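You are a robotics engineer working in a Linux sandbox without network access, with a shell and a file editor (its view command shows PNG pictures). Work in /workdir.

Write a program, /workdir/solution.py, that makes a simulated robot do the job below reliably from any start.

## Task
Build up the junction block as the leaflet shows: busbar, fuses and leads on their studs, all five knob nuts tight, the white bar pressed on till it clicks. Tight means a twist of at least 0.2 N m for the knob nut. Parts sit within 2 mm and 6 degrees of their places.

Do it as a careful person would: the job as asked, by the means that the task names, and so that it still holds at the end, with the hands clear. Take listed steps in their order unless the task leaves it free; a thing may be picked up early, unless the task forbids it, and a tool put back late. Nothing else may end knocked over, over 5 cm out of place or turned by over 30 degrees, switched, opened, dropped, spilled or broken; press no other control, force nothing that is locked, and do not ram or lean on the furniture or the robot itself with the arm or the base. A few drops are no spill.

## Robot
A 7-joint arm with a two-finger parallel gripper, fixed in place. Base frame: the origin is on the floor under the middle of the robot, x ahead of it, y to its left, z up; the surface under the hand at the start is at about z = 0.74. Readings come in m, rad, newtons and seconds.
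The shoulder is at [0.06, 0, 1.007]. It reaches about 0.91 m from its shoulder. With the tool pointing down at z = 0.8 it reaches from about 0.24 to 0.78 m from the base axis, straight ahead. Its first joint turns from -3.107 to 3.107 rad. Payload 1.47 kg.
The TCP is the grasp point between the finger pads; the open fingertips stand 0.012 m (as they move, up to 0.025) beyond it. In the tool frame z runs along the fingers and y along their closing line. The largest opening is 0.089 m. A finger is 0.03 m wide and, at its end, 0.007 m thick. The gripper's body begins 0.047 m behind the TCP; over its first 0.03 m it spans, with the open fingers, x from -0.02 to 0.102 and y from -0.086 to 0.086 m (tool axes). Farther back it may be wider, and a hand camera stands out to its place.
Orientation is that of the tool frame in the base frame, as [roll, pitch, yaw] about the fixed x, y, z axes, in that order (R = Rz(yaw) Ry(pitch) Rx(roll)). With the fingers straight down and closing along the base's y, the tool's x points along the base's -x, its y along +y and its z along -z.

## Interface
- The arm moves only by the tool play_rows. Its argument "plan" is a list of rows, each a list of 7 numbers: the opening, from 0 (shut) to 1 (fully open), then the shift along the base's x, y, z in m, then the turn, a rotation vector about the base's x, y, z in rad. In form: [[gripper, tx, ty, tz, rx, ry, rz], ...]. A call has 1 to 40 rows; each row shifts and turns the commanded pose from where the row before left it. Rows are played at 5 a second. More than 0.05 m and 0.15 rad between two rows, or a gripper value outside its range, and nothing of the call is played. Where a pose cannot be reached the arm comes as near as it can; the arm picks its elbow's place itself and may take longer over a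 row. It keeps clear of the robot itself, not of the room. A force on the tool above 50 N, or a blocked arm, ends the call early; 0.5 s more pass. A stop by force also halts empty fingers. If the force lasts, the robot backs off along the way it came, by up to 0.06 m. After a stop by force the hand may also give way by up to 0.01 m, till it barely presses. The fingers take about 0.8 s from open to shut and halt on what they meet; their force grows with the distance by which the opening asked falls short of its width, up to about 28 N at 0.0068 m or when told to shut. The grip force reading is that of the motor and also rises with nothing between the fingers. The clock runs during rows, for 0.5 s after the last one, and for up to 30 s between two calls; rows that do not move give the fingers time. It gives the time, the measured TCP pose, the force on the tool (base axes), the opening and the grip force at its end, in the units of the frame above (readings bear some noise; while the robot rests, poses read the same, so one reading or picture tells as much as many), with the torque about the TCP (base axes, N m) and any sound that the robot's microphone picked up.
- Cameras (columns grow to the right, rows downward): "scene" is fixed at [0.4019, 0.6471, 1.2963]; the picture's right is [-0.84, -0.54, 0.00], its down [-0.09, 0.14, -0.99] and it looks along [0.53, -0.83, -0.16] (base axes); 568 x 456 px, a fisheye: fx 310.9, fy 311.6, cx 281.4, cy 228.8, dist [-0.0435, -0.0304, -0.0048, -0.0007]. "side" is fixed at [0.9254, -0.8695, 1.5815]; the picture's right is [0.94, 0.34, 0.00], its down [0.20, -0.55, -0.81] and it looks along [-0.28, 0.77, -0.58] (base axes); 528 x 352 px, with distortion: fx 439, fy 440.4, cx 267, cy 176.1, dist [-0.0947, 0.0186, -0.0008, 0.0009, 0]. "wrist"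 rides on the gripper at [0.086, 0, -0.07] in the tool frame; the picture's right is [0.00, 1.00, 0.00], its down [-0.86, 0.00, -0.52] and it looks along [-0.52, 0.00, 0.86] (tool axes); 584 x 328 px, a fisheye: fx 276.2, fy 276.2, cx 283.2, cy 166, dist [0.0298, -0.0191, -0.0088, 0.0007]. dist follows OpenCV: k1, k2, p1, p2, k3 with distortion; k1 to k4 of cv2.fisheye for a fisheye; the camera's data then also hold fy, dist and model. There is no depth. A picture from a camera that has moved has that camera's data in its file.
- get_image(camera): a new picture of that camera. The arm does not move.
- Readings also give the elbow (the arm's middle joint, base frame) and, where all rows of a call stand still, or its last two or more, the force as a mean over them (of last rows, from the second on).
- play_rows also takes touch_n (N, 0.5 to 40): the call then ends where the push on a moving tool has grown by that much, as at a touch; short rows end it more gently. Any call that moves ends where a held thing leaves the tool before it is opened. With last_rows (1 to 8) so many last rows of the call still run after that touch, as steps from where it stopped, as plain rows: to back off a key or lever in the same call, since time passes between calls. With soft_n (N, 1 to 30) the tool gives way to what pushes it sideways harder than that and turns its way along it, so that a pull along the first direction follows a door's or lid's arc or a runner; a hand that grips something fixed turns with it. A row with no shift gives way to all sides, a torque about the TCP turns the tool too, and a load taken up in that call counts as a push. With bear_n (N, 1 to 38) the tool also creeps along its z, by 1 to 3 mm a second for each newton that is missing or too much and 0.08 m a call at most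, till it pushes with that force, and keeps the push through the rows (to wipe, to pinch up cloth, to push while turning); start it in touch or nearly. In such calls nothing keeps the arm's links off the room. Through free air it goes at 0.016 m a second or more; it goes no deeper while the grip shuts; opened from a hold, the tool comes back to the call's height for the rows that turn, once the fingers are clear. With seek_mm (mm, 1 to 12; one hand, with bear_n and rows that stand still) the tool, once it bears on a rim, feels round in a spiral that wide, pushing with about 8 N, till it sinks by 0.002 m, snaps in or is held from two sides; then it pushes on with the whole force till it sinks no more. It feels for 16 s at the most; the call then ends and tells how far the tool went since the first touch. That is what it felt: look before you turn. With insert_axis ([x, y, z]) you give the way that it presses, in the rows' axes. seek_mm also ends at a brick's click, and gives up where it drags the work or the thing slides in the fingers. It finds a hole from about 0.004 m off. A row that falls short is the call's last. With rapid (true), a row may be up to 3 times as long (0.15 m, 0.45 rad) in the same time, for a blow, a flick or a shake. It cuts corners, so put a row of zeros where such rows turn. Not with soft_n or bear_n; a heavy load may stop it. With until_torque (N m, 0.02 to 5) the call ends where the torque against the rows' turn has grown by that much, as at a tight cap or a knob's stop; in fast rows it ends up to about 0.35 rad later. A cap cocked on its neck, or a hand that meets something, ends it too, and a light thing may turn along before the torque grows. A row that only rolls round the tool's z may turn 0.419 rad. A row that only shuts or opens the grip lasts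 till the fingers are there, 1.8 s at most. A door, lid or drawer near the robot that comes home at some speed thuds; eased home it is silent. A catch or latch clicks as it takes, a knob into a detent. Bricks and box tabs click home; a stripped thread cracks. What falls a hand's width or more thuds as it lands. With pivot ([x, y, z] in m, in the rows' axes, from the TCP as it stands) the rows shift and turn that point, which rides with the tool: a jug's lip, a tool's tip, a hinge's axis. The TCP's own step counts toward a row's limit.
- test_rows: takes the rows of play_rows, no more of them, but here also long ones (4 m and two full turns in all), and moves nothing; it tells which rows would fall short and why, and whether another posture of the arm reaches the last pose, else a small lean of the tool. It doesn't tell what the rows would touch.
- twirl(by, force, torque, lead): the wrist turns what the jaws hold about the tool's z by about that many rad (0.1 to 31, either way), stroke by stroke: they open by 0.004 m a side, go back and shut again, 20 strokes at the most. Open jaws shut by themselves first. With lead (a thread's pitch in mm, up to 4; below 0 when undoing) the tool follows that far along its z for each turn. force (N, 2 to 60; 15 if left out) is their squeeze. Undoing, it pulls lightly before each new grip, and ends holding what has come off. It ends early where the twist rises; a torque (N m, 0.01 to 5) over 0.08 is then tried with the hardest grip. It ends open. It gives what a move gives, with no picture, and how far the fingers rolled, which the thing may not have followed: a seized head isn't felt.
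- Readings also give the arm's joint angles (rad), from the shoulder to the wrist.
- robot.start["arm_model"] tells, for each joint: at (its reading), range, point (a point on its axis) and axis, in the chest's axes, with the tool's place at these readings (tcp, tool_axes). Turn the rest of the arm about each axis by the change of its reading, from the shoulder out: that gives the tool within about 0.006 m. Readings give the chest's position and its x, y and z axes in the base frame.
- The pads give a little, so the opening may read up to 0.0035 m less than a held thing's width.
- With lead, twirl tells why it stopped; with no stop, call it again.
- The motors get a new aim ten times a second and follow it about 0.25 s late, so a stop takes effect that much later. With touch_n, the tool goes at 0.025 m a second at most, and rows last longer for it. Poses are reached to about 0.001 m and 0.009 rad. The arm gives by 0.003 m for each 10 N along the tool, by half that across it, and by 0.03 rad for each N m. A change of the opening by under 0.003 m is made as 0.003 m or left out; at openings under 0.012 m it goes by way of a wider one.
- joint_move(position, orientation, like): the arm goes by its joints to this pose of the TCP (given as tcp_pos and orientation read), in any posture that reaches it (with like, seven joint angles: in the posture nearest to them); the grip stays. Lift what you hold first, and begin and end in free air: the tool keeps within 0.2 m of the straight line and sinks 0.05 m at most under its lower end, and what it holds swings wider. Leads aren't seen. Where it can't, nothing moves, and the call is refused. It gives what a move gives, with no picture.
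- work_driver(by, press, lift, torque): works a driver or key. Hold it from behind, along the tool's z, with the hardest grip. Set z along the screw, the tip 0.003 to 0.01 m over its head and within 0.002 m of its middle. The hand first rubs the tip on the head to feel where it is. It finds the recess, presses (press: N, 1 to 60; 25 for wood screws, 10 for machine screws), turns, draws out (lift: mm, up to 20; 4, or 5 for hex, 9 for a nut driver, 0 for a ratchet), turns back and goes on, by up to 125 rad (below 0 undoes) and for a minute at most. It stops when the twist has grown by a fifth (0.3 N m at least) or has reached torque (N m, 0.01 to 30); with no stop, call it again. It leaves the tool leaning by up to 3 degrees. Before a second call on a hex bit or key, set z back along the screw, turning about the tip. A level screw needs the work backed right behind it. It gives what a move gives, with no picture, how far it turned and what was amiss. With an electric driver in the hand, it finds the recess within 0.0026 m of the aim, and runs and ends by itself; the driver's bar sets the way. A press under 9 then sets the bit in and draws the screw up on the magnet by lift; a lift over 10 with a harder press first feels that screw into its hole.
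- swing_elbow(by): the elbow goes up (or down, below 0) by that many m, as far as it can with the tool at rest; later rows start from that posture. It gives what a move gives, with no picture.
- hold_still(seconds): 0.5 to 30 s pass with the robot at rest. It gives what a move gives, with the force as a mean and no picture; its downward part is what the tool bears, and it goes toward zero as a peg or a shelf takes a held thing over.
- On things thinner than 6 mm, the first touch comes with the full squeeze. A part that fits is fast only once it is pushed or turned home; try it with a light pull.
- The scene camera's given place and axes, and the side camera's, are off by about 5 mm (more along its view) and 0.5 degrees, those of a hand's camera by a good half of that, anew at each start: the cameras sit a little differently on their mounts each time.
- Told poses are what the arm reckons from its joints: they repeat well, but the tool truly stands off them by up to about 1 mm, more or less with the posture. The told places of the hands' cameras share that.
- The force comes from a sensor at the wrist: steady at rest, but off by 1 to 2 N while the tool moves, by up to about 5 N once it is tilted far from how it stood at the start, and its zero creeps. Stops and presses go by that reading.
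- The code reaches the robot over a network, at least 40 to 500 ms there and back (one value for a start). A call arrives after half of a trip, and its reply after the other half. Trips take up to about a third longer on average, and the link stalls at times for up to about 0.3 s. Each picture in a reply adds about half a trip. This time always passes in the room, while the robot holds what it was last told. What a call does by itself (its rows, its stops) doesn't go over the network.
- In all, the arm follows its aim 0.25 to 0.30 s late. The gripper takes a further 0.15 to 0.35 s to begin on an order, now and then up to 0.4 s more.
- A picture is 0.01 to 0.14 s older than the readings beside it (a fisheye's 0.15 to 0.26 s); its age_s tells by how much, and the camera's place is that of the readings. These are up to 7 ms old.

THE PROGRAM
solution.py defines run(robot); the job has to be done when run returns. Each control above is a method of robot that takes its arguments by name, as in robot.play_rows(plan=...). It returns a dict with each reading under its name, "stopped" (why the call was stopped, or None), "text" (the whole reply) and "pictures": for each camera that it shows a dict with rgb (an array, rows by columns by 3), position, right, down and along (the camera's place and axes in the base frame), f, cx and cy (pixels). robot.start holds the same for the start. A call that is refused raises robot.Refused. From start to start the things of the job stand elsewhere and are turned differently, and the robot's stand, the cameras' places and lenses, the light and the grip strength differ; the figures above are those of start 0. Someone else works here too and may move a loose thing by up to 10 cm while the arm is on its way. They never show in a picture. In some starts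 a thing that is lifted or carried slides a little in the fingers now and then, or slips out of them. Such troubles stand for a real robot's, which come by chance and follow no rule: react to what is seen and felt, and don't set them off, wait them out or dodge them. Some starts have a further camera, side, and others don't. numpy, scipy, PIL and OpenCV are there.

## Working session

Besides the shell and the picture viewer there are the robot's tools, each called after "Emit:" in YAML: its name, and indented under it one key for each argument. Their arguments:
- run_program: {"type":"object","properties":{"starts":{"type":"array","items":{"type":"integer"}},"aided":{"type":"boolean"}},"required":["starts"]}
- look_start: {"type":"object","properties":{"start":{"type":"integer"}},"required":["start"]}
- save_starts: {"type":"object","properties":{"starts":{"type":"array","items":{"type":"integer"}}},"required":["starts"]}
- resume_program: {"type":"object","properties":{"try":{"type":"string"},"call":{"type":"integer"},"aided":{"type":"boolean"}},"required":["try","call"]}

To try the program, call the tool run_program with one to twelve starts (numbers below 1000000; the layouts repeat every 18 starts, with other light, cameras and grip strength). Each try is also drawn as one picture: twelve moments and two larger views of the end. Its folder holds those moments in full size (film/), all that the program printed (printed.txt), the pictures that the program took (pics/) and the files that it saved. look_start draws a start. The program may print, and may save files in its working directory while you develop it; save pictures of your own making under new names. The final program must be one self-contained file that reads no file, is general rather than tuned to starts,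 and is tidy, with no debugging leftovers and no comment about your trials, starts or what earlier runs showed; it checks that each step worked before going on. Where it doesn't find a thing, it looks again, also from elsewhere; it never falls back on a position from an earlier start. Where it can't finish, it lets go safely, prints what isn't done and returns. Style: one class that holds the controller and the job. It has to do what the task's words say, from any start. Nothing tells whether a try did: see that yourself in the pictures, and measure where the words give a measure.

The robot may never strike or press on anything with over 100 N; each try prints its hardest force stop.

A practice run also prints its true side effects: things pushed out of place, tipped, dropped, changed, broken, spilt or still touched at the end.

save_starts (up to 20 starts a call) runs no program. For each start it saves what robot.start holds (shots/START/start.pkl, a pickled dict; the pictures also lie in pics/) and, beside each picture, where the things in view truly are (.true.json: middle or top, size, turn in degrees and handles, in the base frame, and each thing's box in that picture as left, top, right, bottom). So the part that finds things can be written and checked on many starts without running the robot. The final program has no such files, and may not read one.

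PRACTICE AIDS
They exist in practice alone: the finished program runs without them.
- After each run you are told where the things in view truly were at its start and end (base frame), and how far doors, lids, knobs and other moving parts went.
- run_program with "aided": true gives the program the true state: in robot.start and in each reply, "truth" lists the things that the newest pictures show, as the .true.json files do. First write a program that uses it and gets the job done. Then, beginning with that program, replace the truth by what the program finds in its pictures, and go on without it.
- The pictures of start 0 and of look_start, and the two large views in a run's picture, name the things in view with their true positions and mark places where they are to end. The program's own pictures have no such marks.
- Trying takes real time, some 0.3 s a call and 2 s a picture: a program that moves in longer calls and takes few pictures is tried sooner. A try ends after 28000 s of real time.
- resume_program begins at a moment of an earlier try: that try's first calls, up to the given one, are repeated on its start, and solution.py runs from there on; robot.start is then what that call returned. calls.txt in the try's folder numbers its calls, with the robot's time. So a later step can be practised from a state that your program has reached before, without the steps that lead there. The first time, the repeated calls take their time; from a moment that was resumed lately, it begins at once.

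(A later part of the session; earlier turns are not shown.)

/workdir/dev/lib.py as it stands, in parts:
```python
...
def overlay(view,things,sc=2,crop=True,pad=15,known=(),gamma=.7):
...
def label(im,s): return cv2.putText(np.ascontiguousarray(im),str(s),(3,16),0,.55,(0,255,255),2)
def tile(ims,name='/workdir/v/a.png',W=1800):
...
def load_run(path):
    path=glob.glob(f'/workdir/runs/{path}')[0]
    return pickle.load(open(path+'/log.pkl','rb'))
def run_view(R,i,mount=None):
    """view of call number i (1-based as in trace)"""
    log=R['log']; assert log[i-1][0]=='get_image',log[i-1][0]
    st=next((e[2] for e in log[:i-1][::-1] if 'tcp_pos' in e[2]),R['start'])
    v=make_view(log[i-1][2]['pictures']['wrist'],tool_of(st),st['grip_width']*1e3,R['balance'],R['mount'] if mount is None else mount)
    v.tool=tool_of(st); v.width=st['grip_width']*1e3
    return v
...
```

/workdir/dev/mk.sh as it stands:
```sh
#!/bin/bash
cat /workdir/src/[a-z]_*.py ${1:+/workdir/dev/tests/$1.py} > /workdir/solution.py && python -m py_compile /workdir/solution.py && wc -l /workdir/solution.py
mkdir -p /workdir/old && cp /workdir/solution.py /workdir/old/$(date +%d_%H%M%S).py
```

```bash
cd /workdir && sed -n 501,975p src/c_job.py
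```

```text
            heights = carried(pose, shape.corners)[:, 2] - self.table_z
            return heights.min() > -2.5 and (part.name == 'nut' or heights.max() > shape.high[2] + 5)

        may_lean = distance.min(initial=1e3) < shape.radius
        if part.name == 'nut':
            leans = [(lean, LYING) for lean in (0, pi, 1.23, pi / 2)]
            leans += [(lean, LOOSE) for lean in (0.35, 0.9, 1.4, 1.9, pi - 0.35) if may_lean]
            trials = [(found, freedom) for lean, freedom in leans
                      for found in guess(spun(turn(y=lean), 16 if lean % pi else 1), part.pose, 16)]
        else:
            headings = spun(turn(z=bearing(part.pose[:, 0])), 64)[:64 // part.kind.turns]
            slopes = [((0,), LYING)] + [((-0.4, -0.2, 0, 0.2, 0.4), LOOSE)] * int(may_lean)
            span = 16 + 0.6 * shape.radius
            trials = [(found, freedom) for rough in guess(headings, part.pose, span)
                      for roll, (pitches, freedom) in product(part.kind.lists, slopes)
                      for found in guess([turn(z=yaw) @ rough.pose @ turn(y=pitch) @ rolled(shape, roll)
                                          for yaw in (-0.04, 0, 0.04) for pitch in pitches],
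                                         rough.pose, span)]
        fits, doubt = [], 0.08 if part.name == 'nut' or part.setbacks else 0.25
        for found, freedom in trials:
            fit = fit_edges(shape, found.pose, views, known[1:], freedom)
            apart = abs(fit.pose - found.pose)[2] @ [shape.radius, shape.radius, 0, 1]
            if freedom is LYING or is_propped(fit.pose) and (apart > 3.5 or abs(found.pose[2, 0]) > 0.1):
                fit.fill = match(shape, [fit.pose], step, step, views, known)[0]
                fit.merit = (fit.support + fit.fill.right - doubt * (freedom is LOOSE)
                             + fit.fill.score / max(found.score for found, _ in trials))
                fits.append(fit)
        best = max(fits, key=lambda fit: fit.merit, default=None)
        trace('identify', part.name, best, fits, self)
        if best is None or best.fill.right < 0.7 or best.fill.news < 0.15 or best.support < 0.25:
            return False
        part.pose = best.pose
        return True

    def locate(self, part):
        """Measures the part from close by. If it is gone, looks for it farther and farther off."""
        for scope in ('near', 'wide', 'all', None):
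            views = self.look_at(middle(part), 2, 150 + 0.4 * part.shape.radius, part)
            if self.identify(part, views):
                return
            area = grid((*middle(part)[:2], self.table_z + 10), 220, 2)
            if scope == 'wide':
                views = self.look_at(middle(part), 3, 320, part)
            elif scope == 'all':
                views, area = self.look_around(), grid((300, 0, self.table_z + 10), 950, 3)
            if scope:
                gain = mosaic(views, area, self.scenery(part))[0]
                pose = self.search(part.name, part.shape, views, area, gain, 7, part)
                part.pose = part.pose if pose is None else pose
        self.things = self.known(part)
        raise RuntimeError('it was not found')

    def fit_grip(self, view, freedom, move=np.eye(4)):
        """Fits the held part to the view, from its known grip, moved between the pads."""
        part, pads = self.held, self.tool @ shift(z=TIP - 5)
        return fit_edges(part.shape, pads @ move @ inv(pads) @ self.tool @ part.grip, [view], [],
                         freedom, pads)

    def check_grip(self, view):
        """Measures anew how the held part sits in the jaws, in case it has slid."""
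        part = self.held
        firm = self.fit_grip(view, FIRM)
        pitches = (0,) if part.name == 'nut' else (-0.08, 0, 0.08)
        freedom = (*FIRM[:2], 3, FIRM[3], 0.06 if any(pitches) else FIRM[4], FIRM[5])
        loose = max((self.fit_grip(view, freedom, shift(z=z) @ turn(y=pitch))
                     for z, pitch in product((0, 3, 6), pitches)), key=lambda fit: fit.support)
        trace('inspect', part, firm, loose, 0, self)
        if loose.support > firm.support + 0.04:
            part.grip = inv(self.tool) @ loose.pose

    # ---------------------------------------------------------------------------------- gripping

    def grasp(self, part, way, cloud):
        """The hand's pose and opening for taking the part in that way, or None if it cannot be had."""
        hold, tip = way.hold, tip_length(way.hold.width)
        point = carried(part.pose, np.add(hold.point, (way.along, 0, 0)))
        square = (shift(*point) @ hand(way.heading, way.pitch)
                  @ shift(12 * max(np.sin(way.pitch), 0) - way.aside, 0, hold.depth - tip))
        floor = lowest(part) + 1.3
        if part.name == 'busbar':
            floor -= 4 if floor > self.table_z + 16 and way.along == 0 else 0.8
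        square = shift(z=max(floor - carried(square, [(-15, 0, tip), (15, 0, tip)])[:, 2].min(), 0)) @ square
        tool = about(point, turn(z=way.skew)) @ square
        if not in_reach(tool) or any(norm((tool - miss) * [30, 30, 30, 1]) < 15 for miss in part.misses):
            return None
        # The jaws square a leaning nut up as they close.
        askew = np.cross(square[:3, 1], part.pose[:3, 2]) * (square[:, 1] @ part.pose[:, 2])
        squared = about(point, turn(*askew)) @ part.pose if part.name == 'nut' else part.pose
        load, skin = Record(shape=part.shape, grip=inv(square) @ squared), carried(part.pose, part.shape.skin)
        snug = next((opening for opening in np.arange(hold.width + 6, FULL_OPENING, 3)
                     if self.clearance(tool, opening, skin) > 2.5), None)
        for opening in (min(snug + 6, FULL_OPENING), snug) if snug else ():
            room = min(self.clearance(shift(z=z) @ tool, opening, cloud, load if way.skew else None)
                       for z in ((0, 12, 30) if way.pitch else (0,)))
            if room > 1.2 and self.headroom(tool, opening) > 8:
                cost = (max(6 - room, 0) + 3 * (opening == snug) + 3 * abs(way.pitch) + 10 * abs(way.skew)
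                        + abs(way.along) / 30 + 0.3 * abs(arm_state(tool)[3] - 0.7 * arm_state(self.aim)[3]))
                return Record(tool=tool, grip=load.grip, opening=opening, width=hold.width, cost=cost)
        return None

    def grasps(self, part, pose=None, lists=None):
        """The grasps on the part that are in reach and clear, the best first. Given a pose, those from
        the first lists of ways that will be had there while the block is built up."""
        cloud = self.cloud(part)
        if pose is not None:
            part = Record(**{**vars(part), 'pose': pose})
            cloud = np.vstack([cloud, carried(self.block.pose, BUILT_UP.skin)])
        cloud = cloud[norm(cloud[:, :2] - middle(part)[:2], axis=1) < 420]
        for ways in ways_to_grip(part)[:lists]:
            yield from sorted(filter(None, (self.grasp(part, way, cloud) for way in ways)),
                              key=lambda grasp: grasp.cost)

    def pick(self, part):
        """Takes the part up from where it was measured."""
        for grasp in self.grasps(part):
            self.opening = grasp.opening
            if self.travel(shift(z=35) @ grasp.tool, grasp.tool):
                break
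        else:
            self.drag_out(part)
            raise RuntimeError('it could not be gripped where it lay')
        view, known = self.look(), self.scenery(part)
        fit = fit_edges(part.shape, part.pose, [view], known[1:], (1, 1, *LYING[2:5], 0.02))
        fill = match(part.shape, [fit.pose], 1, 1, [view], known)
        trace('hover', part, fit, fill, grasp, self)
        if not fill or fill[0].right < 0.55 or fit.support < 0.2:
            raise RuntimeError('it is no longer where it was')
        tool, part.pose = fit.pose @ inv(part.pose) @ grasp.tool, fit.pose
        self.play(straight(self.aim, drawn_in(shift(z=30) @ tool), 10))
        short = self.lower(tool, 0, 4)
        part.misses.append(tool)
        if short > 2.5:
            raise RuntimeError('a finger met something on the way down')
        if short > 0:
            self.play([shift(z=0.7) @ self.aim])
        self.set_opening(0)
        trace('gripped', part, short, self)
        if abs(self.width - grasp.width) > 2.5:
            raise RuntimeError('the jaws did not close on it')
        if part.name == 'bar' and abs(self.width - grasp.width) > 1:     # it lies on its other face
            grasp.grip = grasp.grip @ about(part.shape.middle, turn(x=pi / 2))
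        off = carried(inv(tool), self.tool[:3, 3])
        part.grip, part.misses, self.held = shift(-off[0], 0, -off[2]) @ grasp.grip, [], part
        fit = self.fit_grip(self.look(), GRIPPED)
        trace('reference', part, fit, self)
        part.grip = inv(self.tool) @ fit.pose
        self.rise(35)

    def release(self):
        """Opens the jaws and draws them off."""
        if self.held:
            self.held.pose, self.held = self.tool @ self.held.grip, None
        outward, leaning = -self.aim[:3, 2], abs(self.aim[2, 1]) > 0.2
        if leaning:     # the lower finger would roll the part back if it rose under it
            outward = outward * (1, 1, 0) / norm(outward[:2])
        self.set_opening(self.width + (5 if leaning else 8))
        back = shift(*15 * outward) @ self.aim
        goal = drawn_in(shift(z=42 - 15 * outward[2]) @ back)
        self.glide(goal, straight(self.aim, back, 5) + straight(back, goal, 15))

    def resting_pitch(self, part):
        """The pitch of the hand at which the held part would stay as it is set down."""
        if part.name == 'nut' or abs(part.grip[1, 0]) > 0.7:
            upright = np.arctan2(part.grip[0, 2], -part.grip[2, 2])
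            pitches = wrapped(upright + np.array([0, -pi / 2, pi / 2, pi]))
        else:
            pitches = wrapped(np.arctan2(part.grip[2, 0], part.grip[0, 0]) + np.array([0, pi]))
        beyond = abs(pitches.clip(*PITCH_LIMITS) - pitches)
        return pitches.clip(*PITCH_LIMITS)[np.argmin(np.maximum(beyond, 0.3))]

    def is_shut_in(self, part):
        """Whether the part can be had now, but hardly once the block is built up."""
        return (norm(middle(part) - middle(self.block)) < 200 + part.shape.radius
                and not any(self.grasps(part, part.pose, 2)) and any(self.grasps(part)))

    def free_patches(self, part, pitch):
        """Places on the table with room for the held part and the fingers, each with a heading for
        the hand, the handiest first."""
        attitude, skin = hand(0, pitch), part.shape.skin
        tips = list(product((-15, 15), (-self.width / 2 - 12, self.width / 2 + 12), [TIP]))
        outline = carried(attitude, np.vstack([carried(part.grip, skin[::len(skin) // 30]), tips]))
        outline = (outline - carried(attitude @ part.grip, part.shape.middle)) @ (1, 1j, 0)
        azimuth, radius, roll = (axis.ravel() for axis in np.meshgrid(
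            np.arange(-1.6, 1.6, 0.04), np.arange(380, 730, 20), np.arange(-2.5, 2.6, 0.25)))
        spots = SHOULDER[0] + radius * np.exp(1j * azimuth)
        points = spots[:, None] + np.exp(1j * (azimuth + roll))[:, None] * outline
        points = np.stack([points.real, points.imag, 0 * points.real], -1)
        local = carried(inv(self.table.pose), points)[..., :2]
        room = (self.table.shape.high[:2] - abs(local)).min((1, 2)) - 15
        gaps = cKDTree(self.cloud()[:, :2]).query(points[room > 8, :, :2], distance_upper_bound=80)[0]
        room[room > 8] = np.minimum(room[room > 8], gaps.min(1))
        strain = abs(abs(roll) - 1.5) if abs(pitch) > 0.4 else abs(roll - arm_state(self.aim)[3] / 2)
        cost = (abs(spots - self.aim[:2, 3] @ (1, 1j)) + 10 * (60 - room).clip(0) + 60 * strain
                + 2 * (radius - 620).clip(0))
        return [(spots[i].real, spots[i].imag, azimuth[i] + roll[i])
                for i in np.argsort(cost) if room[i] > 8]

    def set_down_poses(self, part):
        """The hand's poses that set the held part down where it can be taken up well."""
        pitch, cloud = self.resting_pitch(part), self.cloud()
        listing, plans = list_angle(hand(0, pitch) @ part.grip), [(0, 1), (0, 2), (0, 0)]
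        if part.name == 'bar' and abs(listing) > 1 and abs(pitch) < 0.1:
            plans.insert(0, (-np.sign(listing) * LEAN_LIMIT, 1))
        for (lean, lists), (x, y, heading) in product(plans, self.free_patches(part, pitch)[:700]):
            attitude = hand(heading, pitch) @ part.grip @ turn(x=lean)
            pose = resting(part.shape, attitude, x, y, self.table_z)
            tool = pose @ inv(part.grip)
            if (in_reach(tool) and self.headroom(tool, self.width) > (-8 if lean else 8)
                    and self.clearance(tool, self.width + 10, cloud) > 6
                    and (not lists or any(self.grasps(part, pose, lists)))):
                yield tool

    def put_down(self):
        """Sets the held part down on a free patch of the table."""
        part = self.held
        for tool in islice(self.set_down_poses(part), 40):
            if not self.travel(shift(z=40) @ tool, tool):
                continue
            short = self.lower(tool, 6, 3)
            trace('down', part, short, self)
            if short < 10:
                return self.release()
            self.rise(35)
        raise RuntimeError('there is no room to set it down')

    def wipe(self, part, point, move, attitudes, follows=1.0):
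        """Sets the shut fingertips on the part and draws them along, so that it follows by that
        share of the move; tells whether there was room for it."""
        cloud, skin = self.cloud(part), carried(part.pose, part.shape.skin)
        gaps = cKDTree(cloud[cloud[:, 2] > lowest(part) + 2]).query(
            skin + np.linspace(0, follows, 6)[:, None, None] * move, distance_upper_bound=6)[0].min(1)
        if gaps.min() < min(gaps[0] - 0.5, 5):
            return False
        for attitude in attitudes:
            tool = shift(*point) @ attitude @ shift(15 * np.sign(attitude[2, 0].round(2)), 0, -TIP)
            if all(in_reach(pose) and self.clearance(pose, 0, cloud) > 2 for pose in (tool, shift(*move) @ tool)):
                self.opening = 0
                if self.travel(shift(z=30) @ tool, tool):
                    trace('wipe', self.lower(tool, 5, 2), self)
                    self.play(straight(self.aim, shift(*move) @ self.aim, 1.5), still=2, bear_n=6)
                    trace('wiped', (self.tool - tool)[:3, 3], self)
                    self.aim, part.pose = self.tool, shift(*follows * move) @ part.pose
                    self.rise(35)
                    return True
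        return False

    def roll_upright(self, part):
        """Rolls a lead that lies on its side or back onto its ring's face; tells whether it did."""
        listing, heading = list_angle(part.pose), bearing(part.pose[:, 0]) + pi / 2
        if not part.name.endswith('lead') or abs(listing) < 0.6 or lowest(part) > self.table_z + 3:
            return False
        move = 2.3 * CABLE * listing * np.array([np.cos(heading), np.sin(heading), 0])
        point = carried(part.pose, (part.shape.low[0], 0, CABLE)) + (0, 0, CABLE) - move / 4
        return self.wipe(part, point, move, [hand(heading), hand(heading + pi)], 0.5)

    def drag_out(self, part):
        """Drags the part toward where it can be gripped, if there is such a place near by."""
        skin = carried(part.pose, part.shape.skin)
        top = skin[skin[:, 2] > skin[:, 2].max() - 1]
        point = top[norm(top - top.mean(0), axis=1).argmin()]
        attitudes = [hand(bearing(point - SHOULDER) + roll, pitch)
                     for pitch in PITCHES for roll in np.arange(-2.4, 2.5, 0.3)]
        for length, (x, y) in product((25, 50, 90), ring(1, 12)):
            move = length * np.array([x, y, 0])
            if any(self.grasps(part, shift(*move) @ part.pose, 3)) and self.wipe(part, point, move, attitudes):
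                return

    # -------------------------------------------------------------------------------- assembling

    def seat_poses(self, part, place):
        """The hand's poses that bring the held part to its place, the best first."""
        cloud, turns = self.cloud(), part.kind.turns
        if part.name == 'nut' and (abs(carried(part.grip, HOLDS['nut'].point)[0]) > 1.5
                                   or part.grip[2, 2] > -np.cos(0.05)):
            return []
        wanted = 2.5 if part.name == 'nut' else 0
        tools = [place @ turn(z=2 * pi * k / turns) @ inv(part.grip) for k in range(turns)]
        tools = [leaned_in(tool, place[:3, 3], part.kind.hover + 12) for tool in tools
                 if tilt(tool) > pi - 0.2 and norm(overreach(tool)) < 8]
        tools = [tool for tool in tools if in_reach(tool)]
        tools.sort(key=lambda tool: abs(arm_state(tool)[3] - wanted))
        return [tool for tool in tools[:3]
                if self.clearance(shift(z=3.5) @ tool, self.width + 6, cloud) > 0.5]

    def thread_on(self, part, place):
        """Lowers the held part onto its studs or pins; tells whether its grip allowed that."""
        hover, rest = part.kind.hover, part.kind.rest
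        if not any(self.travel(shift(z=hover) @ tool, tool) for tool in self.seat_poses(part, place)):
            return False
        for nudge in NUDGES if part.name == 'nut' else NUDGES[:2]:
            view = self.look()
            self.check_grip(view)
            part.pose = self.tool @ part.grip
            block = fit_edges(self.block.shape, self.block.pose, [view], self.known(self.block), SETTLED,
                              searches=(2, 1.5))
            target = block.pose @ inv(self.block.pose) @ place @ shift(*nudge)
            tool = min(self.seat_poses(part, target), key=lambda tool: norm(tool - self.aim), default=None)
            if tool is None or norm(rotation_vector(tool @ inv(self.aim))) > 0.5:
                return False
            self.play(straight(self.aim, shift(z=hover - 2) @ tool, 10))
            short = self.lower(tool, 2, 3)
            trace('thread', part, short, block, target, self)
            if short > rest and part.name != 'nut':
                self.play([], still=6, bear_n=3, seek_mm=3)
                self.aim, short = self.tool, self.tool[2, 3] - tool[2, 3]
                trace('thread', part, short, block, target, self)
            if short < rest and (part.name != 'nut' or self.start_thread()):
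                return True
            self.glide(shift(z=hover) @ tool)
        return False

    def stroke(self, start, angle):
        """The poses that turn a nut down its thread by the angle."""
        return [start @ turn(z=part * angle) @ shift(z=part * angle / (2 * pi) * THREAD)
                for part in np.arange(1, 13) / 12]

    def start_thread(self):
        """Turns the nut onto its stud and tries with a light pull whether the thread has taken."""
        start = self.aim
        free = self.play(self.stroke(start, STROKE), bear_n=4, until_torque=0.15)
        self.bear(1, 2)
        turned = self.aim
        fast = not self.play(straight(turned, shift(z=4) @ turned, 1), touch_n=3)
        trace('start', free, fast, (self.tool - start)[2, 3], (turned - start)[2, 3], self)
        if fast and self.reply['stopped'] and 'left the tool' in self.reply['stopped']:
            raise RuntimeError('it slipped out of the jaws')
        self.aim = shift(z=self.tool[2, 3] - turned[2, 3]) @ turned
        if fast and free:
            return True
        angle = (arm_state(start)[3] - arm_state(turned)[3]) % (2 * pi)
        self.play(self.stroke(self.aim, -angle))
        return False

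    def screw_down(self, place):
        """Runs the started nut down its stud in long strokes, then tightens it."""
        nut, self.held = self.held, None
        nut.pose = self.aim @ nut.grip
        left = nut.pose[2, 3] - place[2, 3]
        end = self.aim @ shift(*carried(nut.grip, HOLDS['nut'].point)[:2])
        while left > 1.6:
            self.set_opening(self.width + 8)
            self.glide(end)
            self.play([end @ turn(z=-part * STROKE) for part in np.arange(1, 13) / 12])
            self.set_opening(0)
            if abs(self.width - HOLDS['nut'].width) > 2.5:
                raise RuntimeError('it came off its stud')
            turned = self.play(self.stroke(self.aim, STROKE), until_torque=0.15)
            trace('stroke', left, turned, place, self)
            if not turned:
                break
            end, left = self.aim, left - STROKE / (2 * pi) * THREAD
        for _ in range(3):
            self.note(self.robot.twirl(by=12, force=15, lead=THREAD, torque=0.3))
            self.aim, self.opening = self.tool, self.width
            trace('twirl', place, self)
            if 'torque asked for' in self.reply['text']:
                nut.pose = place
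                return self.rise(40)
        raise RuntimeError('it did not come tight')

    def press_home(self, place):
        """Lets go of the bar on its pins and presses it down with shut fingers till it clicks."""
        self.release()
        self.set_opening(0)
        top = SHAPES['bar'].high[2]
        for along, force in ((0, 24), (0, 31), (0, 38), (-55, 34), (55, 34)):
            tool = min((place @ shift(along, 0, top + TIP) @ hand(heading) for heading in (0, pi)),
                       key=lambda tool: norm(tool - self.aim))
            self.glide(shift(z=15) @ tool)
            self.lower(tool, 4, 4)
            heard = self.bear(force, 9)
            trace('press', force, heard, tool, self)
            clicked = 'snap' in heard or 'click' in heard
            if clicked:
                self.rise(20)
                self.set_opening(40)
                return
        raise RuntimeError('it did not click')

    def is_seated(self, part, place):
        """Looks whether the part sits in its place."""
        view, known = self.look(), self.scenery(part)
        fit = fit_edges(part.shape, place, [view], known[1:], LYING)
        fill = match(part.shape, [fit.pose], 1, 1, [view], known)
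        error = inv(place) @ fit.pose
        trace('seated', part, fit, fill, error, self)
        return (bool(fill) and fill[0].right > 0.65 and fit.support > 0.2 and norm(error[:3, 3]) < 3
                and (part.name == 'nut' or abs(bearing(error[:, 0])) < 0.05))

    def next_part(self, name):
        """The loose part to take next for the step of that name: one that would get shut in, or
        else the handiest of that name."""
        for _ in range(2):
            loose = [thing for thing in self.things
                     if not thing.done and thing.name in (later for later, _ in self.to_do)]
            parts = [part for part in loose if part.setbacks < 3 and self.is_shut_in(part)]
            parts = parts or [part for part in loose if part.name == name]
            if parts:
                return min(parts, key=lambda part: norm(middle(part) - self.block.pose[:3, 3])
                           + 300 * (tilt(part.pose) > 2) + 1000 * (part.setbacks // 3))
            self.find_parts(self.look_around())
        raise RuntimeError('it was not found')

    def install(self, name, seat):
        """Puts one part in its place."""
        place, part, setback = self.block.pose @ seat, None, None
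        for _ in range(16):
            try:
                if setback:
                    self.let_go()
                    setback = None
                self.unwind()
                part = self.next_part(name)
                self.locate(part)
                if self.roll_upright(part):
                    continue
                self.pick(part)
                if part.name != name or not self.thread_on(part, place):
                    self.put_down()
                    continue
                if name == 'nut':
                    self.screw_down(place)
                elif name == 'bar':
                    self.press_home(place)
                else:
                    self.release()
                if not self.is_seated(part, place):
                    raise RuntimeError('it does not sit in its place')
                part.pose, part.done = place, True
                return
            except (RuntimeError, self.robot.Refused) as error:
                setback = error
                if part:
                    part.setbacks += 1
                print(f'{name}: {error}')
        raise RuntimeError(f'{name}: {setback or "it could not be brought onto its place"}')

    def let_go(self):
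        """Frees the hand after a setback."""
        part = self.held
        if part and self.width < 1.2:
            x, y, _ = carried(self.tool @ part.grip, part.shape.middle)
            part.pose, self.held = resting(part.shape, self.tool @ part.grip, x, y, self.table_z), None
        if self.held:
            self.rise(20)
            self.put_down()
        else:
            self.release()

    def withdraw(self):
        """Leaves the hand empty and clear of the work."""
        if self.held or self.opening == 0:
            try:
                self.let_go()
            except (RuntimeError, self.robot.Refused):
                if self.held:
                    self.lower(self.aim, self.aim[2, 3] - self.table_z, 3)
                self.set_opening(self.width + 8)
        self.play(straight(self.aim, shift(z=60) @ self.aim, 30))

    def run(self):
        try:
            self.take_stock()
            while self.to_do:
                self.install(*self.to_do[0])
                self.to_do.pop(0)
        except (RuntimeError, self.robot.Refused) as error:
            print(f'Stopped: {error}. Not done:', ', '.join(name for name, _ in self.to_do))
        else:
            print('The junction block is built up.')
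        self.withdraw()


def run(robot):
    JunctionBlockJob(robot).run()
```

```bash
cd /workdir && cat src/z_dev.py dev/lib.py dev/ed.py dev/tests/common.txt dev/tests/onblock.txt; for d in runs/032_* runs/024_*; do echo $d $(tail -1 $d/trace.txt | cut -c1-200); done
```

```text
# ---- development only
import pickle, time, traceback, sys, zlib
np.set_printoptions(precision=2, suppress=True, linewidth=200)
LOG = []
TRACE = []
OUT = [None]


def say(*a):
    OUT[0].write(' '.join(str(x) for x in a) + '\n'); OUT[0].flush()


def p6(T):
    return f'[{T[0,3]:.1f} {T[1,3]:.1f} {T[2,3]:.1f} | {np.degrees(rotation_vector(T)).round(1)}]'


def true_error(name, pose, frame=np.eye(4)):
    truth = next((e[2]['truth'] for e in LOG[::-1] if e[0] == 'get_image' and e[2].get('truth')), [])
    words = name.replace('bar', 'clamp').replace('busclamp', 'busbar').split()
    c = carried(pose, SHAPES[name].middle)
    cand = [t for t in truth if all(w in t['name'] for w in words) and 'board' not in t['name']]
    if not cand: return ''
    t = min(cand, key=lambda t: norm(1000 * np.array(t['centre']) - c))
    return f'TRUE {((1000 * np.array(t["centre"]) - c) @ frame[:3, :3]).round(1)} tilt {t.get("tilt")}'


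def trace(tag, *a):
    J = a[-1]; r = J.reply; head = f'#{len(LOG)} t={r["t"]:.0f} {tag}'
    F = f'F={np.round(r.get("mean force", r["ft_force"]), 1)} Tz={r["ft_torque"][2]:.2f} w={J.width:.1f}'
    if tag == 'identify':
        b = a[1]
        say(head, a[0], 'none' if b is None else f'at {carried(b.pose, SHAPES[a[0]].middle).round(1)} yaw {np.degrees(bearing(b.pose[:,0])):.0f} tilt {np.degrees(tilt(b.pose)):.1f} list {np.degrees(list_angle(b.pose)):.0f} sup {b.support:.2f} right {b.fill.right:.2f} news {b.fill.news:.2f}',
            [(int(np.degrees(tilt(f.pose))), round(float(f.merit), 2)) for f in sorted(a[2], key=lambda f: -f.merit)][:3], '' if b is None else true_error(a[0], b.pose))
        if b is not None: TRACE.append((len(LOG), tag, a[0], b.pose))
    elif tag in ('inspect', 'reference'):
        part = a[0]; pads = J.tool @ shift(z=TIP - 5); fits = [f for f in a[1:3] if hasattr(f, 'support')]
        d = [p6(inv(pads) @ f.pose @ inv(J.tool @ part.grip) @ pads) + f' {f.support:.2f}' for f in fits]
        say(head, *d, f'px {a[3]:.1f}' if tag == 'inspect' else '', f'w={J.width:.1f}', true_error(part.name, J.tool @ part.grip, J.tool))
        TRACE.append((len(LOG), tag, part.name, fits[-1].pose)); TRACE.append((len(LOG), tag + '0', part.name, J.tool @ part.grip))
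    elif tag == 'hover':
        part, fit, fill, g = a[:4]
        say(head, (carried(fit.pose, part.shape.middle) - middle(part)).round(2), f'sup {fit.support:.2f} right {fill[0].right if fill else -1:.2f} cost {g.cost:.1f} state {arm_state(g.tool)} q7 {r["joint angles"][6]}')
        TRACE.append((len(LOG), tag, part.name, fit.pose))
    elif tag in ('gripped', 'down'):
        say(head, f'short {a[1]:.1f}', F, arm_state(J.aim) if tag == 'down' else '')
    elif tag == 'thread':
        part, short, block, target = a[:4]
        say(head, f'short {short:.1f} block {(block.pose - J.block.pose)[:2, 3]} sup {block.support:.2f} off {((J.tool @ part.grip) - target)[:3, 3]}', F)
    elif tag == 'seated':
        part, fit, fill, error = a[:4]
        say(head, part.name, p6(error), f'sup {fit.support:.2f} right {fill[0].right if fill else -1:.2f}'); TRACE.append((len(LOG), tag, part.name, fit.pose))
    elif tag in ('stroke', 'twirl', 'press'):
        extra = [l for l in r['text'].split('\n') if l.startswith(('heard', 'fingers', 'strokes'))]
        say(head, *[round(float(x), 1) if isinstance(x, float) else x for x in a[:-2]], (J.tool - a[-2])[:3, 3], F, (r['stopped'] or '')[:70], extra)
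    else:
        say(head, *[round(float(x), 1) if isinstance(x, float) else x for x in a[:-1]], F)


class Recorder:
    def __init__(s, robot):
        s.robot = robot; s.start = dict(robot.start); s.Refused = robot.Refused
        if 'tcp_pos' not in s.start: s.start.update({k: v for k, v in robot.hold_still(seconds=0.5).items() if k != 'pictures'})
        if 'wrist' not in (s.start.get('pictures') or {}): s.start['pictures'] = robot.get_image(camera='wrist')['pictures']

    def __getattr__(s, name):
        def call(**k):
            r = getattr(s.robot, name)(**k)
            LOG.append((name, k, r))
            if name != 'test_rows' and name != 'get_image':
                odd = [l for l in r['text'].split('\n') if l.startswith('heard')]
                if odd or (r['stopped'] and 'as much as was asked' not in r['stopped']):
                    say(f'#{len(LOG)} t={r["t"]:.0f} !!', name, (r['stopped'] or '')[:160], odd, r['tcp_pos'], r['grip_width'])
            elif name == 'test_rows' and 'would fall short' in r:
                say(f'#{len(LOG)} test_rows', str(r['would fall short'])[:200])
            return r
        return call


def run(robot):
    import builtins
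    OUT[0] = open('trace.txt', 'w')
    globals()['print'] = lambda *a: (say(f'#{len(LOG)} PRINT', *a), builtins.print(*a))
    t = time.process_time()
    job = JunctionBlockJob(Recorder(robot))
    try:
        script(job) if 'script' in globals() else job.run()
    except Exception:
        say(traceback.format_exc()); builtins.print(traceback.format_exc()[-600:])
    finally:
        say('cpu', time.process_time() - t, 'table', job.table_z, 'mount', p6(job.mount), 'block', job.block and p6(job.block.pose))
        pickle.dump(dict(start=job.robot.start, log=LOG, trace=TRACE, mount=job.mount, balance=job.balance, things=[(t.name, t.pose, t.done) for t in job.things], table=job.table_z, state={k: getattr(job, k) for k in ('things', 'table', 'block', 'mount', 'balance', 'table_z')}), open('log.pkl', 'wb'))
import sys,glob,json,pickle,time,os
import numpy as np, cv2
np.set_printoptions(precision=2,suppress=True,linewidth=160)
src=''.join(open(f).read() for f in sorted(glob.glob('/workdir/src/[a-y]_*.py')))
open('/workdir/dev/sol.py','w').write(src)
sys.path.insert(0,'/workdir/dev')
from sol import *
import sol
def tool_of(r):
    o=r['orientation']; return shift(*1000*np.array(r['tcp_pos']))@turn(z=o[2])@turn(y=o[1])@turn(x=o[0])
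def log_views(path,idx=None,mount=np.eye(4),bal=None):
    L=pickle.load(open(path,'rb')); L=L if idx is None else [L[i] for i in idx]
    V=[make_view(e['pic'],tool_of(e['state']),e['state']['grip_width']*1e3,np.ones(3,np.float32),mount) for e in L]
    b=colour_balance(V) if bal is None else bal
    for v in V: v.image*=b
    return V,L
def survey(n): return log_views(glob.glob(f'/workdir/runs/00[678]_start{n}/log.pkl')[0])
def truths(n):
    out=[]
    lists=[e['truth'] or [] for e in pickle.load(open(glob.glob(f'/workdir/runs/00[678]_start{n}/log.pkl')[0],'rb'))]
    for l in lists:
        for t in l:
            if not any(o['name']==t['name'] and norm(np.subtract(o['centre'],t['centre']))<.01 for o in out): out.append(t)
    return out
def overlay(view,things,sc=2,crop=True,pad=15,known=(),gamma=.7):
    im=cv2.resize((255*(view.image[:,:,::-1].clip(0,255)/255.)**gamma).astype(np.uint8),None,fx=sc,fy=sc,interpolation=cv2.INTER_CUBIC); al=[]
    for t in things:
        m=visible_marks(view,t,[k for k in known if k is not t])
        if len(m):
            uv=project(view,carried(t.pose,m[:,:3])); al.append(uv)
            for u,v in (uv+.5)*sc-.5: cv2.circle(im,(int(round(u)),int(round(v))),0,(255,0,255),-1)
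    if crop and al:
        uv=np.vstack(al); lo=np.maximum((uv.min(0)-pad)*sc,0).astype(int);hi=((uv.max(0)+pad)*sc).astype(int); im=im[lo[1]:hi[1],lo[0]:hi[0]]
    return np.ascontiguousarray(im[::-1,::-1])
def label(im,s): return cv2.putText(np.ascontiguousarray(im),str(s),(3,16),0,.55,(0,255,255),2)
def tile(ims,name='/workdir/v/a.png',W=1800):
    rows=[[]];w=0
    for im in ims:
        if w+im.shape[1]>W and rows[-1]: rows.append([]);w=0
        rows[-1].append(im[:,:W]);w+=im.shape[1]
    out=[]
    for r in rows:
        h=max(i.shape[0] for i in r);out.append(np.hstack([np.pad(i,((0,h-i.shape[0]),(0,0),(0,0))) for i in r]))
    w=max(r.shape[1] for r in out)
    cv2.imwrite(name,np.vstack([np.pad(r,((0,0),(0,w-r.shape[1]),(0,0))) for r in out]))
PAL=np.array([(60,110,60),(0,0,0),(60,60,60),(255,255,255),(150,150,150),(0,255,255),(255,0,0),(0,0,255),(0,255,0),(0,110,220),(255,0,255)],np.uint8)
def classes(im):
    o=material_odds(im)[...,:-1].copy(); o[...,4]*=0; return PAL[o.argmax(2)]
def load_run(path):
    path=glob.glob(f'/workdir/runs/{path}')[0]
    return pickle.load(open(path+'/log.pkl','rb'))
def run_view(R,i,mount=None):
    """view of call number i (1-based as in trace)"""
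    log=R['log']; assert log[i-1][0]=='get_image',log[i-1][0]
    st=next((e[2] for e in log[:i-1][::-1] if 'tcp_pos' in e[2]),R['start'])
    v=make_view(log[i-1][2]['pictures']['wrist'],tool_of(st),st['grip_width']*1e3,R['balance'],R['mount'] if mount is None else mount)
    v.tool=tool_of(st); v.width=st['grip_width']*1e3
    return v
def p6(T): return f'[{T[0,3]:.2f} {T[1,3]:.2f} {T[2,3]:.2f} | {np.degrees(rotation_vector(T)).round(2)}]'
import re
def sub(path,old,new,count=1):
    p='/workdir/src/'+path; s=open(p).read()
    assert s.count(old)>=1,('missing',old[:70])
    assert count!=1 or s.count(old)==1,('multiple',old[:70])
    open(p,'w').write(s.replace(old,new))
def method(name,new,path='c_job.py',indent='    '):
    p='/workdir/src/'+path; s=open(p).read()
    m=re.search(r'^'+indent+r'def '+name+r'\(.*?(?=^\n+(?:'+indent+r'def |'+indent+r'# ---|def |class |# ---|[A-Z_]+ =)|\Z)',s,re.S|re.M)
    assert m,name
    if indent and new.strip('\n').startswith('def'):
        import textwrap; new=textwrap.indent(new,indent)
    open(p,'w').write(s[:m.start()]+(new.strip('\n')+'\n' if new else '')+s[m.end()+(0 if new else 1):])


def restore(J, run):
    S = pickle.load(open(f'/workdir/runs/{run}/log.pkl', 'rb'))['state']
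    J.table, J.mount, J.balance, J.table_z = S['table'], S['mount'], S['balance'], S['table_z']
    for t in S['things']:
        a = J.add(t.name, leaflet_model('any') if t.name == 'leaflet' else SHAPES.get(t.name, t.shape), t.pose); a.done = t.done
        if t.name == 'block': J.block = a
    J.opening = J.width


def upset(J, part, hold, lean):
    """Practice only: lays a part on its side."""
    way = Record(hold=hold, heading=bearing(part.pose[:, 0]), pitch=0, aside=0, along=0, skew=0)
    keep = globals()['ways_to_grip']
    globals()['ways_to_grip'] = lambda p: [[way, Record(**{**vars(way), 'heading': way.heading + pi})]]
    try: J.pick(part)
    finally: globals()['ways_to_grip'] = keep
    cloud = J.cloud()
    for x, y, heading in J.free_patches(part, 0):
        for s in (1, -1):
            pose = resting(part.shape, hand(heading) @ part.grip @ turn(x=s * lean), x, y, J.table_z)
            tool = pose @ inv(part.grip)
            if in_reach(tool) and arm_state(tool)[5] > -0.6 and J.clearance(tool, J.width + 10, cloud, part) > 18 and J.travel(shift(z=55) @ tool, tool):
                say('upset', J.lower(tool, 6, 3)); J.release(); return


def script(J):
    S = pickle.load(open('/workdir/runs/032_start55/log.pkl', 'rb'))
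    restore(J, '032_start55')
    starts = [(468, -445), (349, -268), (195, -270), (615, -331), (301, -190)]
    nuts = [t for t in J.things if t.name == 'nut']
    for t, (x, y) in zip(nuts, starts): t.pose, t.done = shift(x, y, J.table_z), False
    bar = next(t for t in J.things if t.name == 'bar')
    bar.pose, bar.done = resting(bar.shape, turn(z=np.radians(161)), 717, -195, J.table_z), False
    J.to_do = STEPS[6:]
    for part, (x, y, z, pitch) in zip(nuts, [(-100, 27, 24, 0), (-35, -27, 34, 0), (-100, -27, 50, 0.9), (-25, 27, 60, 0.9)]):
        try:
            J.locate(part); J.pick(part)
            for heading in (0, pi, pi / 2, -pi / 2):
                tool = J.block.pose @ resting(part.shape, hand(heading, pitch) @ part.grip, x, y, z) @ inv(part.grip)
                if in_reach(tool) and J.clearance(tool, 34, J.cloud()) > 1 and J.travel(shift(z=55) @ tool, tool):
                    say('lower', J.lower(tool, 0, 3)); J.release(); break
            else:
                say('no way'); J.put_down()
        except RuntimeError as e:
            say('ERR', e); J.let_go()
    say('VIEWS', len(LOG))
    J.look_at(carried(J.block.pose, (-60, 0, 40)), 4, 210, J.block)
    say('WIDE', len(LOG))
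    J.look_at(carried(J.block.pose, (-60, 0, 40)), 3, 320, J.block)
    say('END', len(LOG))
runs/032_start49 cpu 89.58473477800001 table 739.5 mount [-1.1 -0.2 1.2 | [-0.1 -0.3 0.1]] block [668.8 -244.1 739.5 | [ 0. 0. -45.]]
runs/032_start50 cpu 90.532534775 table 739.6 mount [-0.6 -1.3 4.7 | [-0.1 0.1 0.1]] block [545.2 250.2 739.6 | [-0. 0. 0.]]
runs/032_start51 cpu 97.351496202 table 740.0 mount [-1.4 1.6 -0.1 | [0.1 0.1 0. ]] block [598.2 -385.0 740.0 | [ -0. 0. -44.9]]
runs/032_start52 cpu 94.881291745 table 740.0 mount [0.9 2.6 -1.8 | [-0. 0.1 -0.1]] block [491.3 421.6 740.0 | [-0. 0. 45.1]]
runs/032_start53 cpu 75.12562972699999 table 739.7 mount [-1.2 3.1 -0.1 | [ 0. -0.2 -0.2]] block [597.5 -245.2 739.7 | [ -0. 0. -44.9]]
runs/032_start55 cpu 78.676824078 table 737.6 mount [-0.1 1.0 -2.1 | [-0.2 0.1 0.3]] block [560.8 -279.6 737.6 | [ -0. 0. -45.]]
runs/032_start58 cpu 110.825125688 table 739.6 mount [1.3 1.0 0.4 | [-0.1 -0.1 0.1]] block [597.5 -385.2 739.6 | [ -0. -0. -44.9]]
runs/032_start62 cpu 190.873952592 table 740.0 mount [0.7 -3.2 -0.3 | [-0.4 0.1 -0.2]] block [633.7 -279.9 740.0 | [ 0. 0. -44.9]]
runs/024_start36 cpu 97.2054401 table 739.9 mount [-3.0 -1.6 -0.0 | [ 0.1 0. -0.1]] block [632.8 280.0 739.9 | [-0. -0. 45.]]
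runs/024_start39 cpu 85.28521634100001 table 739.9 mount [-0.6 3.6 -2.8 | [0.1 0.2 0. ]] block [597.6 -455.5 739.9 | [ 0. 0. -45.]]
runs/024_start40 cpu 153.276393985 table 739.7 mount [1.5 0.1 3.2 | [-0.2 -0. -0.4]] block [597.2 -385.6 739.7 | [ -0. 0. -45.]]
runs/024_start41 cpu 98.498626908 table 739.9 mount [-0.1 0.0 -5.0 | [-0.3 0.1 -0.1]] block [746.2 150.6 739.9 | [-0. -0. 0.1]]
runs/024_start42 cpu 73.724487849 table 739.4000000000001 mount [0.4 -1.6 -4.2 | [-0.1 -0.2 -0.5]] block [594.9 -0.7 739.4 | [0. 0. 0.]]
runs/024_start44 cpu 226.89804956900002 table 740.7 mount [4.5 0.2 -4.2 | [-0.5 0. -0. ]] block [633.7 -278.0 740.7 | [ 0. -0. -44.9]]
runs/024_start45 cpu 79.059304252 table 740.1 mount [2.2 -0.2 2.0 | [-0.1 0.2 -0.1]] block [597.6 -315.3 740.1 | [ -0. -0. -45.]]
runs/024_start48 cpu 76.743153557 table 739.7 mount [-0.6 0.4 -3.1 | [ 0. 0.4 -0.3]] block [527.6 -386.4 739.7 | [ -0. 0. -45.1]]
```

```bash
cd /workdir && cat > dev/t30.py <<'E'
from lib import *
for run in ('032_start55','032_start53','024_start44','024_start42'):
    R=load_run(run); print(run)
    n=0
    for i,(name,k,r) in enumerate(R['log'][:60]):
        if name=='play_rows' and (k.get('touch_n') or k.get('bear_n') or n in (1,2,3)):
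            n+=1
            print(i+1,name,{a:b for a,b in k.items() if a!='plan'},len(k['plan']),np.round(1000*np.array(r['tcp_pos']),1),r['ft_force'],r.get('mean force'),r['grip_width'],(r['stopped'] or '')[:100])
            if n>=4: break
E
cd dev && python t30.py; grep -v -e test_rows -e hover -e reference ../runs/032_start55/trace.txt | head -30 | cut -c1-220
```

```text
032_start55
36 play_rows {'touch_n': 3} 12 [ 529.  -246.5  792.1] [-0.1, 0.1, 0.5] None 0.0 stopped in row 11: the force on the tool changed by as much as was asked; the commanded pose now lie
37 play_rows {'bear_n': 3} 4 [ 529.  -246.5  792.1] [-1.3, 1.0, 4.0] [-1.0, 0.74, 3.14] 0.0 
38 play_rows {'bear_n': 1} 4 [ 529.  -246.5  792.1] [0.1, 0.0, 0.4] [-0.28, 0.3, 1.35] 0.0 
39 play_rows {} 5 [ 528.6 -247.3  837.1] [0.1, 0.0, -0.1] [-0.04, 0.11, -0.03] 0.0 
032_start53
36 play_rows {'touch_n': 3} 12 [ 565.  -213.9  794.2] [0.3, -0.3, 0.5] None 0.0 stopped in row 10: the force on the tool changed by as much as was asked; the commanded pose now lie
37 play_rows {'bear_n': 3} 4 [ 565.  -214.   794.1] [-1.6, 0.6, 4.2] [-1.13, 0.4, 3.25] 0.0 
38 play_rows {'bear_n': 1} 4 [ 565.  -213.9  794.2] [0.1, -0.1, 0.4] [-0.1, -0.1, 1.08] 0.0 
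39 play_rows {} 5 [ 565.2 -213.6  839.1] [0.1, -0.3, -0.3] [-0.04, -0.19, -0.01] 0.0 
024_start44
36 play_rows {'touch_n': 3} 12 [ 602.  -243.8  794.5] [-0.3, -0.4, 1.1] None 0.0 stopped in row 11: the force on the tool changed by as much as was asked; the commanded pose now lie
37 play_rows {'bear_n': 3} 4 [ 602.1 -243.9  794.5] [-0.3, -0.5, 3.1] [-0.44, -0.3, 2.62] 0.0 
38 play_rows {'bear_n': 1} 4 [ 601.8 -243.9  795.2] [0.0, -0.5, 1.0] [0.0, -0.53, 1.77] 0.0 
39 play_rows {} 5 [ 601.9 -244.   840.6] [0.3, -0.5, 0.3] [0.12, -0.37, 0.39] 0.0 
024_start42
36 play_rows {'touch_n': 3} 12 [549.6  -0.3 793.9] [-0.5, 0.0, 0.8] None 0.0 stopped in row 11: the force on the tool changed by as much as was asked; the commanded pose now lie
37 play_rows {'bear_n': 3} 4 [549.9  -0.3 793.8] [-1.7, 0.0, 4.2] [-1.14, 0.02, 3.4] 0.0 
38 play_rows {'bear_n': 1} 4 [549.8  -0.3 793.9] [0.3, -0.1, 0.0] [0.02, 0.02, 0.95] 0.0 
39 play_rows {} 5 [549.5  -0.2 838.7] [0.1, 0.2, -0.2] [-0.11, 0.0, 0.13] 0.0 
#45 t=85 identify busbar at [ 344.  -447.2  757.1] yaw 47 tilt 0.0 list -0 sup 0.62 right 0.86 news 0.75 [(0, 2.47)] TRUE [ 1.  -1.8  1.9] tilt 0
#51 t=94 gripped short 0.0 F=[0.1 0.  0.2] Tz=0.00 w=20.0 
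#56 t=99 inspect [-0.0 0.1 0.0 | [-0.   0.2 -0.1]] 0.53 [-0.3 -0.2 3.7 | [ 0.  2. -0.]] 0.65 px 0.0 w=20.0 TRUE [ 0.2  1.2 -2.5] tilt 0
#58 t=103 thread short -2.0 block [0.21 0.9 ] sup 0.40 off [ 0.13  0.1  -1.66] F=[-0.6  0.4  0.7] Tz=0.00 w=20.0
#61 t=106 seated busbar [0.5 0.7 0.0 | [ 0.  -0.  -0.4]] sup 0.66 right 0.87
#67 t=116 identify blue fuse at [ 143.1 -426.4  744.4] yaw 5 tilt 0.0 list -0 sup 0.62 right 0.83 news 0.80 [(0, 2.43), (179, 1.86), (90, 1.7)] TRUE [ 0.9 -2.6  2.6] tilt 0
#73 t=125 gripped short 0.0 F=[-0.2  0.   0.2] Tz=0.00 w=18.8 
#78 t=132 inspect [0.0 -0.8 -0.0 | [ 0.  -0.1  0.1]] 0.60 [0.0 -0.8 -0.0 | [ 0.  -0.3  0.1]] 0.61 px 0.0 w=18.8 TRUE [ 2.1 -1.1 -4. ] tilt 1
#80 t=135 thread short 12.9 block [0.2  0.57] sup 0.48 off [-0.49  0.3  12.9 ] F=[0. 0. 0.] Tz=0.00 w=18.8
#81 t=154 thread short -0.7 block [0.2  0.57] sup 0.48 off [-1.53 -0.12 -0.7 ] F=[-0.4 -0.1  2.1] Tz=0.05 w=18.8
#85 t=159 seated blue fuse [-0.8 0.3 -0.0 | [-0.   0.   0.1]] sup 0.57 right 0.86
#91 t=167 identify yellow fuse at [ 376.8 -114.3  744.4] yaw 67 tilt 0.0 list -0 sup 0.50 right 0.85 news 0.82 [(0, 2.34), (179, 1.96), (90, 1.82)] TRUE [ 1.2 -0.7  2.6] tilt 0
#97 t=175 gripped short 0.0 F=[-0.2 -0.1  0.4] Tz=0.00 w=18.8 
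#102 t=181 inspect [0.1 -0.3 0.0 | [-0.  -0.1 -0. ]] 0.55 [0.0 -0.3 0.2 | [-0.  -0.7  0. ]] 0.60 px 0.0 w=18.8 TRUE [ 2.2 -1.1 -3.4] tilt 1
#104 t=183 thread short 13.6 block [-0.11  0.5 ] sup 0.51 off [ 0.83 -0.41 13.58] F=[0.  0.  0.4] Tz=0.00 w=18.8
#105 t=188 !! play_rows stopped in row 6: it sank and bears again, or is held from two sides; the commanded pose is now the measured one [] [0.5815, -0.2222, 0.8061] 0.0188
#105 t=188 thread short -0.9 block [-0.11  0.5 ] sup 0.51 off [-0.49  0.79 -0.92] F=[-0.4  0.1  1.7] Tz=0.00 w=18.8
#108 t=192 seated yellow fuse [-0.0 0.8 0.0 | [ 0.   0.  -0.1]] sup 0.69 right 0.89
#114 t=200 identify blue lead at [648.4  90.9 744.1] yaw 159 tilt 0.1 list 0 sup 0.53 right 0.86 news 0.79 [(0, 2.39), (119, 2.16), (119, 2.14)] TRUE [1.6 0.1 1.9] tilt 0
#120 t=212 gripped short 0.0 F=[-0.2  0.   0.4] Tz=0.01 w=12.8 
#125 t=221 inspect [-0.1 -0.5 -0.0 | [ 0.  -0.2  0.1]] 0.54 [-0.0 -0.5 -0.7 | [0.  0.1 0.1]] 0.56 px 0.0 w=12.8 TRUE [ 1.1 -0.9 -2.5] tilt 1
#127 t=225 thread short 0.3 block [0.54 0.83] sup 0.45 off [ 0.31 -0.28  0.31] F=[-0.2 -0.1  1. ] Tz=0.00 w=12.8
#130 t=228 seated blue lead [-0.4 1.5 -0.0 | [0.  0.  0.1]] sup 0.67 right 0.81
#136 t=236 identify yellow lead at [577.7 -39.8 744.1] yaw -62 tilt 0.1 list -0 sup 0.65 right 0.84 news 0.77 [(0, 2.49), (119, 2.31), (119, 2.3)] TRUE [ 1.3 -0.2  1.9] tilt 0
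#142 t=249 gripped short 0.0 F=[-0.1 -0.1  0.3] Tz=0.00 w=12.8 
#147 t=254 inspect [-0.1 -0.5 -0.0 | [ 0.  -0.1  0.1]] 0.62 [-0.0 -0.5 -0.3 | [-0.  -0.1  0.1]] 0.65 px 0.0 w=12.8 TRUE [ 1.1 -0.6 -2. ] tilt 0
#149 t=258 thread short 0.1 block [-0.03  0.55] sup 0.30 off [ 0.23 -0.01  0.08] F=[-0.5 -0.2  1.1] Tz=0.00 w=12.8
#152 t=261 seated yellow lead [-0.2 0.7 0.0 | [ 0.  -0.  -0.3]] sup 0.71 right 0.78
#158 t=268 identify red lead at [838.7 -22.6 744.1] yaw -12 tilt 0.1 list 0 sup 0.65 right 0.85 news 0.78 [(0, 2.53), (179, 2.32), (119, 2.32)] TRUE [0.3 0.6 1.9] tilt 0
#164 t=277 gripped short 0.0 F=[ 0.7 -0.6  1.1] Tz=0.05 w=12.8 
```

```bash
cd /workdir && cat dev/tests/common.txt dev/tests/onblock.txt > dev/tests/cur.py && dev/mk.sh cur && sed -n 186,196p runs/032_start55/calls.txt | cut -c1-150
```

```text
1626 /workdir/solution.py
186 312.2 s test_rows
187 317.2 s play_rows
188 317.3 s get_image
189 318.5 s play_rows
190 320.8 s play_rows
191 322.0 s play_rows
192 324.3 s play_rows
193 324.3 s get_image
194 325.7 s test_rows
195 327.4 s play_rows
196 327.4 s get_image
```

Emit:
resume_program:
  try: "032_start55"
  call: 193
  aided: true

```text
start 55: the program ran to its end; ended at 480 s after 97 calls; force stops 0; side effects: none; picture: runs/033_start55/film.png
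truly, at the start (base frame, m): copper busbar middle [0.345, -0.449, 0.759], turned -133.0 degrees; yellow strip fuse middle [0.378, -0.115, 0.747], turned 156.0 degrees; blue strip fuse middle [0.144, -0.429, 0.747], turned -85.0 degrees; red battery lead middle [0.839, -0.022, 0.746], turned -102.0 degrees; yellow battery lead middle [0.579, -0.04, 0.746], turned -152.0 degrees; blue battery lead middle [0.65, 0.091, 0.746], turned 69.0 degrees; knob nut middle [0.468, -0.445, 0.754], turned -177.0 degrees; knob nut middle [0.349, -0.268, 0.754], turned -134.0 degrees; knob nut middle [0.195, -0.27, 0.754], turned 169.0 degrees; knob nut middle [0.615, -0.331, 0.754], turned 172.0 degrees; knob nut middle [0.301, -0.19, 0.754], turned -67.0 degrees; white clamp bar middle [0.717, -0.195, 0.747], turned 71.0 degrees
truly, at the end (base frame, m): copper busbar middle [0.563, -0.279, 0.781], turned -135.0 degrees; yellow strip fuse middle [0.584, -0.223, 0.787], turned -135.0 degrees; blue strip fuse middle [0.505, -0.301, 0.787], turned 45.0 degrees; red battery lead middle [0.5, -0.217, 0.789], turned -135.0 degrees; yellow battery lead middle [0.521, -0.159, 0.791], turned -135.0 degrees; blue battery lead middle [0.443, -0.237, 0.791], turned -135.0 degrees; knob nut middle [0.436, -0.494, 0.754], turned 140.0 degrees; knob nut middle [0.518, -0.275, 0.784], turned -131.0 degrees; knob nut middle [0.474, -0.24, 0.776], turned -149.0 degrees; knob nut middle [0.508, -0.192, 0.775], turned -137.0 degrees; knob nut middle [0.301, -0.19, 0.754], turned -67.0 degrees; white clamp bar middle [0.717, -0.195, 0.747], turned 71.0 degrees; nut board middle [0.326, -0.431, 0.749], turned -133.0 degrees; green strip fuse middle [0.226, -0.339, 0.747], turned -135.0 degrees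; leaflet middle [0.752, -0.438, 0.873], turned -143.0 degrees
```

```bash
cd /workdir && grep -v -e test_rows -e hover -e reference runs/033_start55/trace.txt | cut -c1-200; cd dev; cat > t31.py <<'E'
from lib import *
R=load_run('033_start55')
idx=[i+1 for i,e in enumerate(R['log']) if e[0]=='get_image'][-7:]
print(idx)
tile([label(overlay(run_view(R,i),[],sc=1.5,crop=False),i) for i in idx[:6]])
E
python t31.py
```

```text
#6 t=332 identify nut at [ 467.2 -444.4  751.4] yaw -0 tilt 0.0 list 0 sup 0.48 right 0.92 news 0.86 [(0, 2.38), (70, 1.74), (90, 1.71)] TRUE [ 0.8 -0.6  2.6] tilt 0
#12 t=339 gripped short 0.0 F=[-0.1 -0.2  0.4] Tz=0.00 w=26.4 
no way
#17 t=348 down short -0.4 F=[-0.4 -0.1  0.7] Tz=0.00 w=26.4 [ -0.92 620.47 777.6    0.5   -0.     0.  ]
#25 t=358 identify nut at [ 348.2 -266.   751.4] yaw -0 tilt 0.0 list 0 sup 0.44 right 0.90 news 0.82 [(0, 2.3), (70, 1.72), (89, 1.71)] TRUE [ 0.8 -2.   2.6] tilt 0
#31 t=366 gripped short 0.0 F=[-0.4 -0.3  0.7] Tz=0.00 w=27.2 
lower 0.0
#44 t=386 identify nut at [ 194.2 -267.8  751.4] yaw 0 tilt 0.0 list 0 sup 0.42 right 0.93 news 0.87 [(0, 2.28), (90, 1.7), (70, 1.58)] TRUE [ 0.8 -2.2  2.6] tilt 0
#50 t=394 gripped short 0.0 F=[-0.4 -0.2  0.7] Tz=-0.01 w=26.4 
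lower 0.0
#63 t=415 identify nut at [ 614.9 -329.8  751.4] yaw -0 tilt 0.0 list -0 sup 0.29 right 0.94 news 0.90 [(0, 2.19), (89, 1.69), (70, 1.61)] TRUE [ 0.1 -1.2  2.6] tilt 0
#69 t=422 gripped short 0.0 F=[-0.6 -0.2  0.7] Tz=-0.01 w=27.2 
lower 0.0
VIEWS 76
WIDE 88
END 97
cpu 12.988343253 table 737.6 mount [-0.1 1.0 -2.1 | [-0.2  0.1  0.3]] block [560.8 -279.6 737.6 | [ -0.   0. -45.]]
[79, 82, 85, 88, 91, 94, 97]
```

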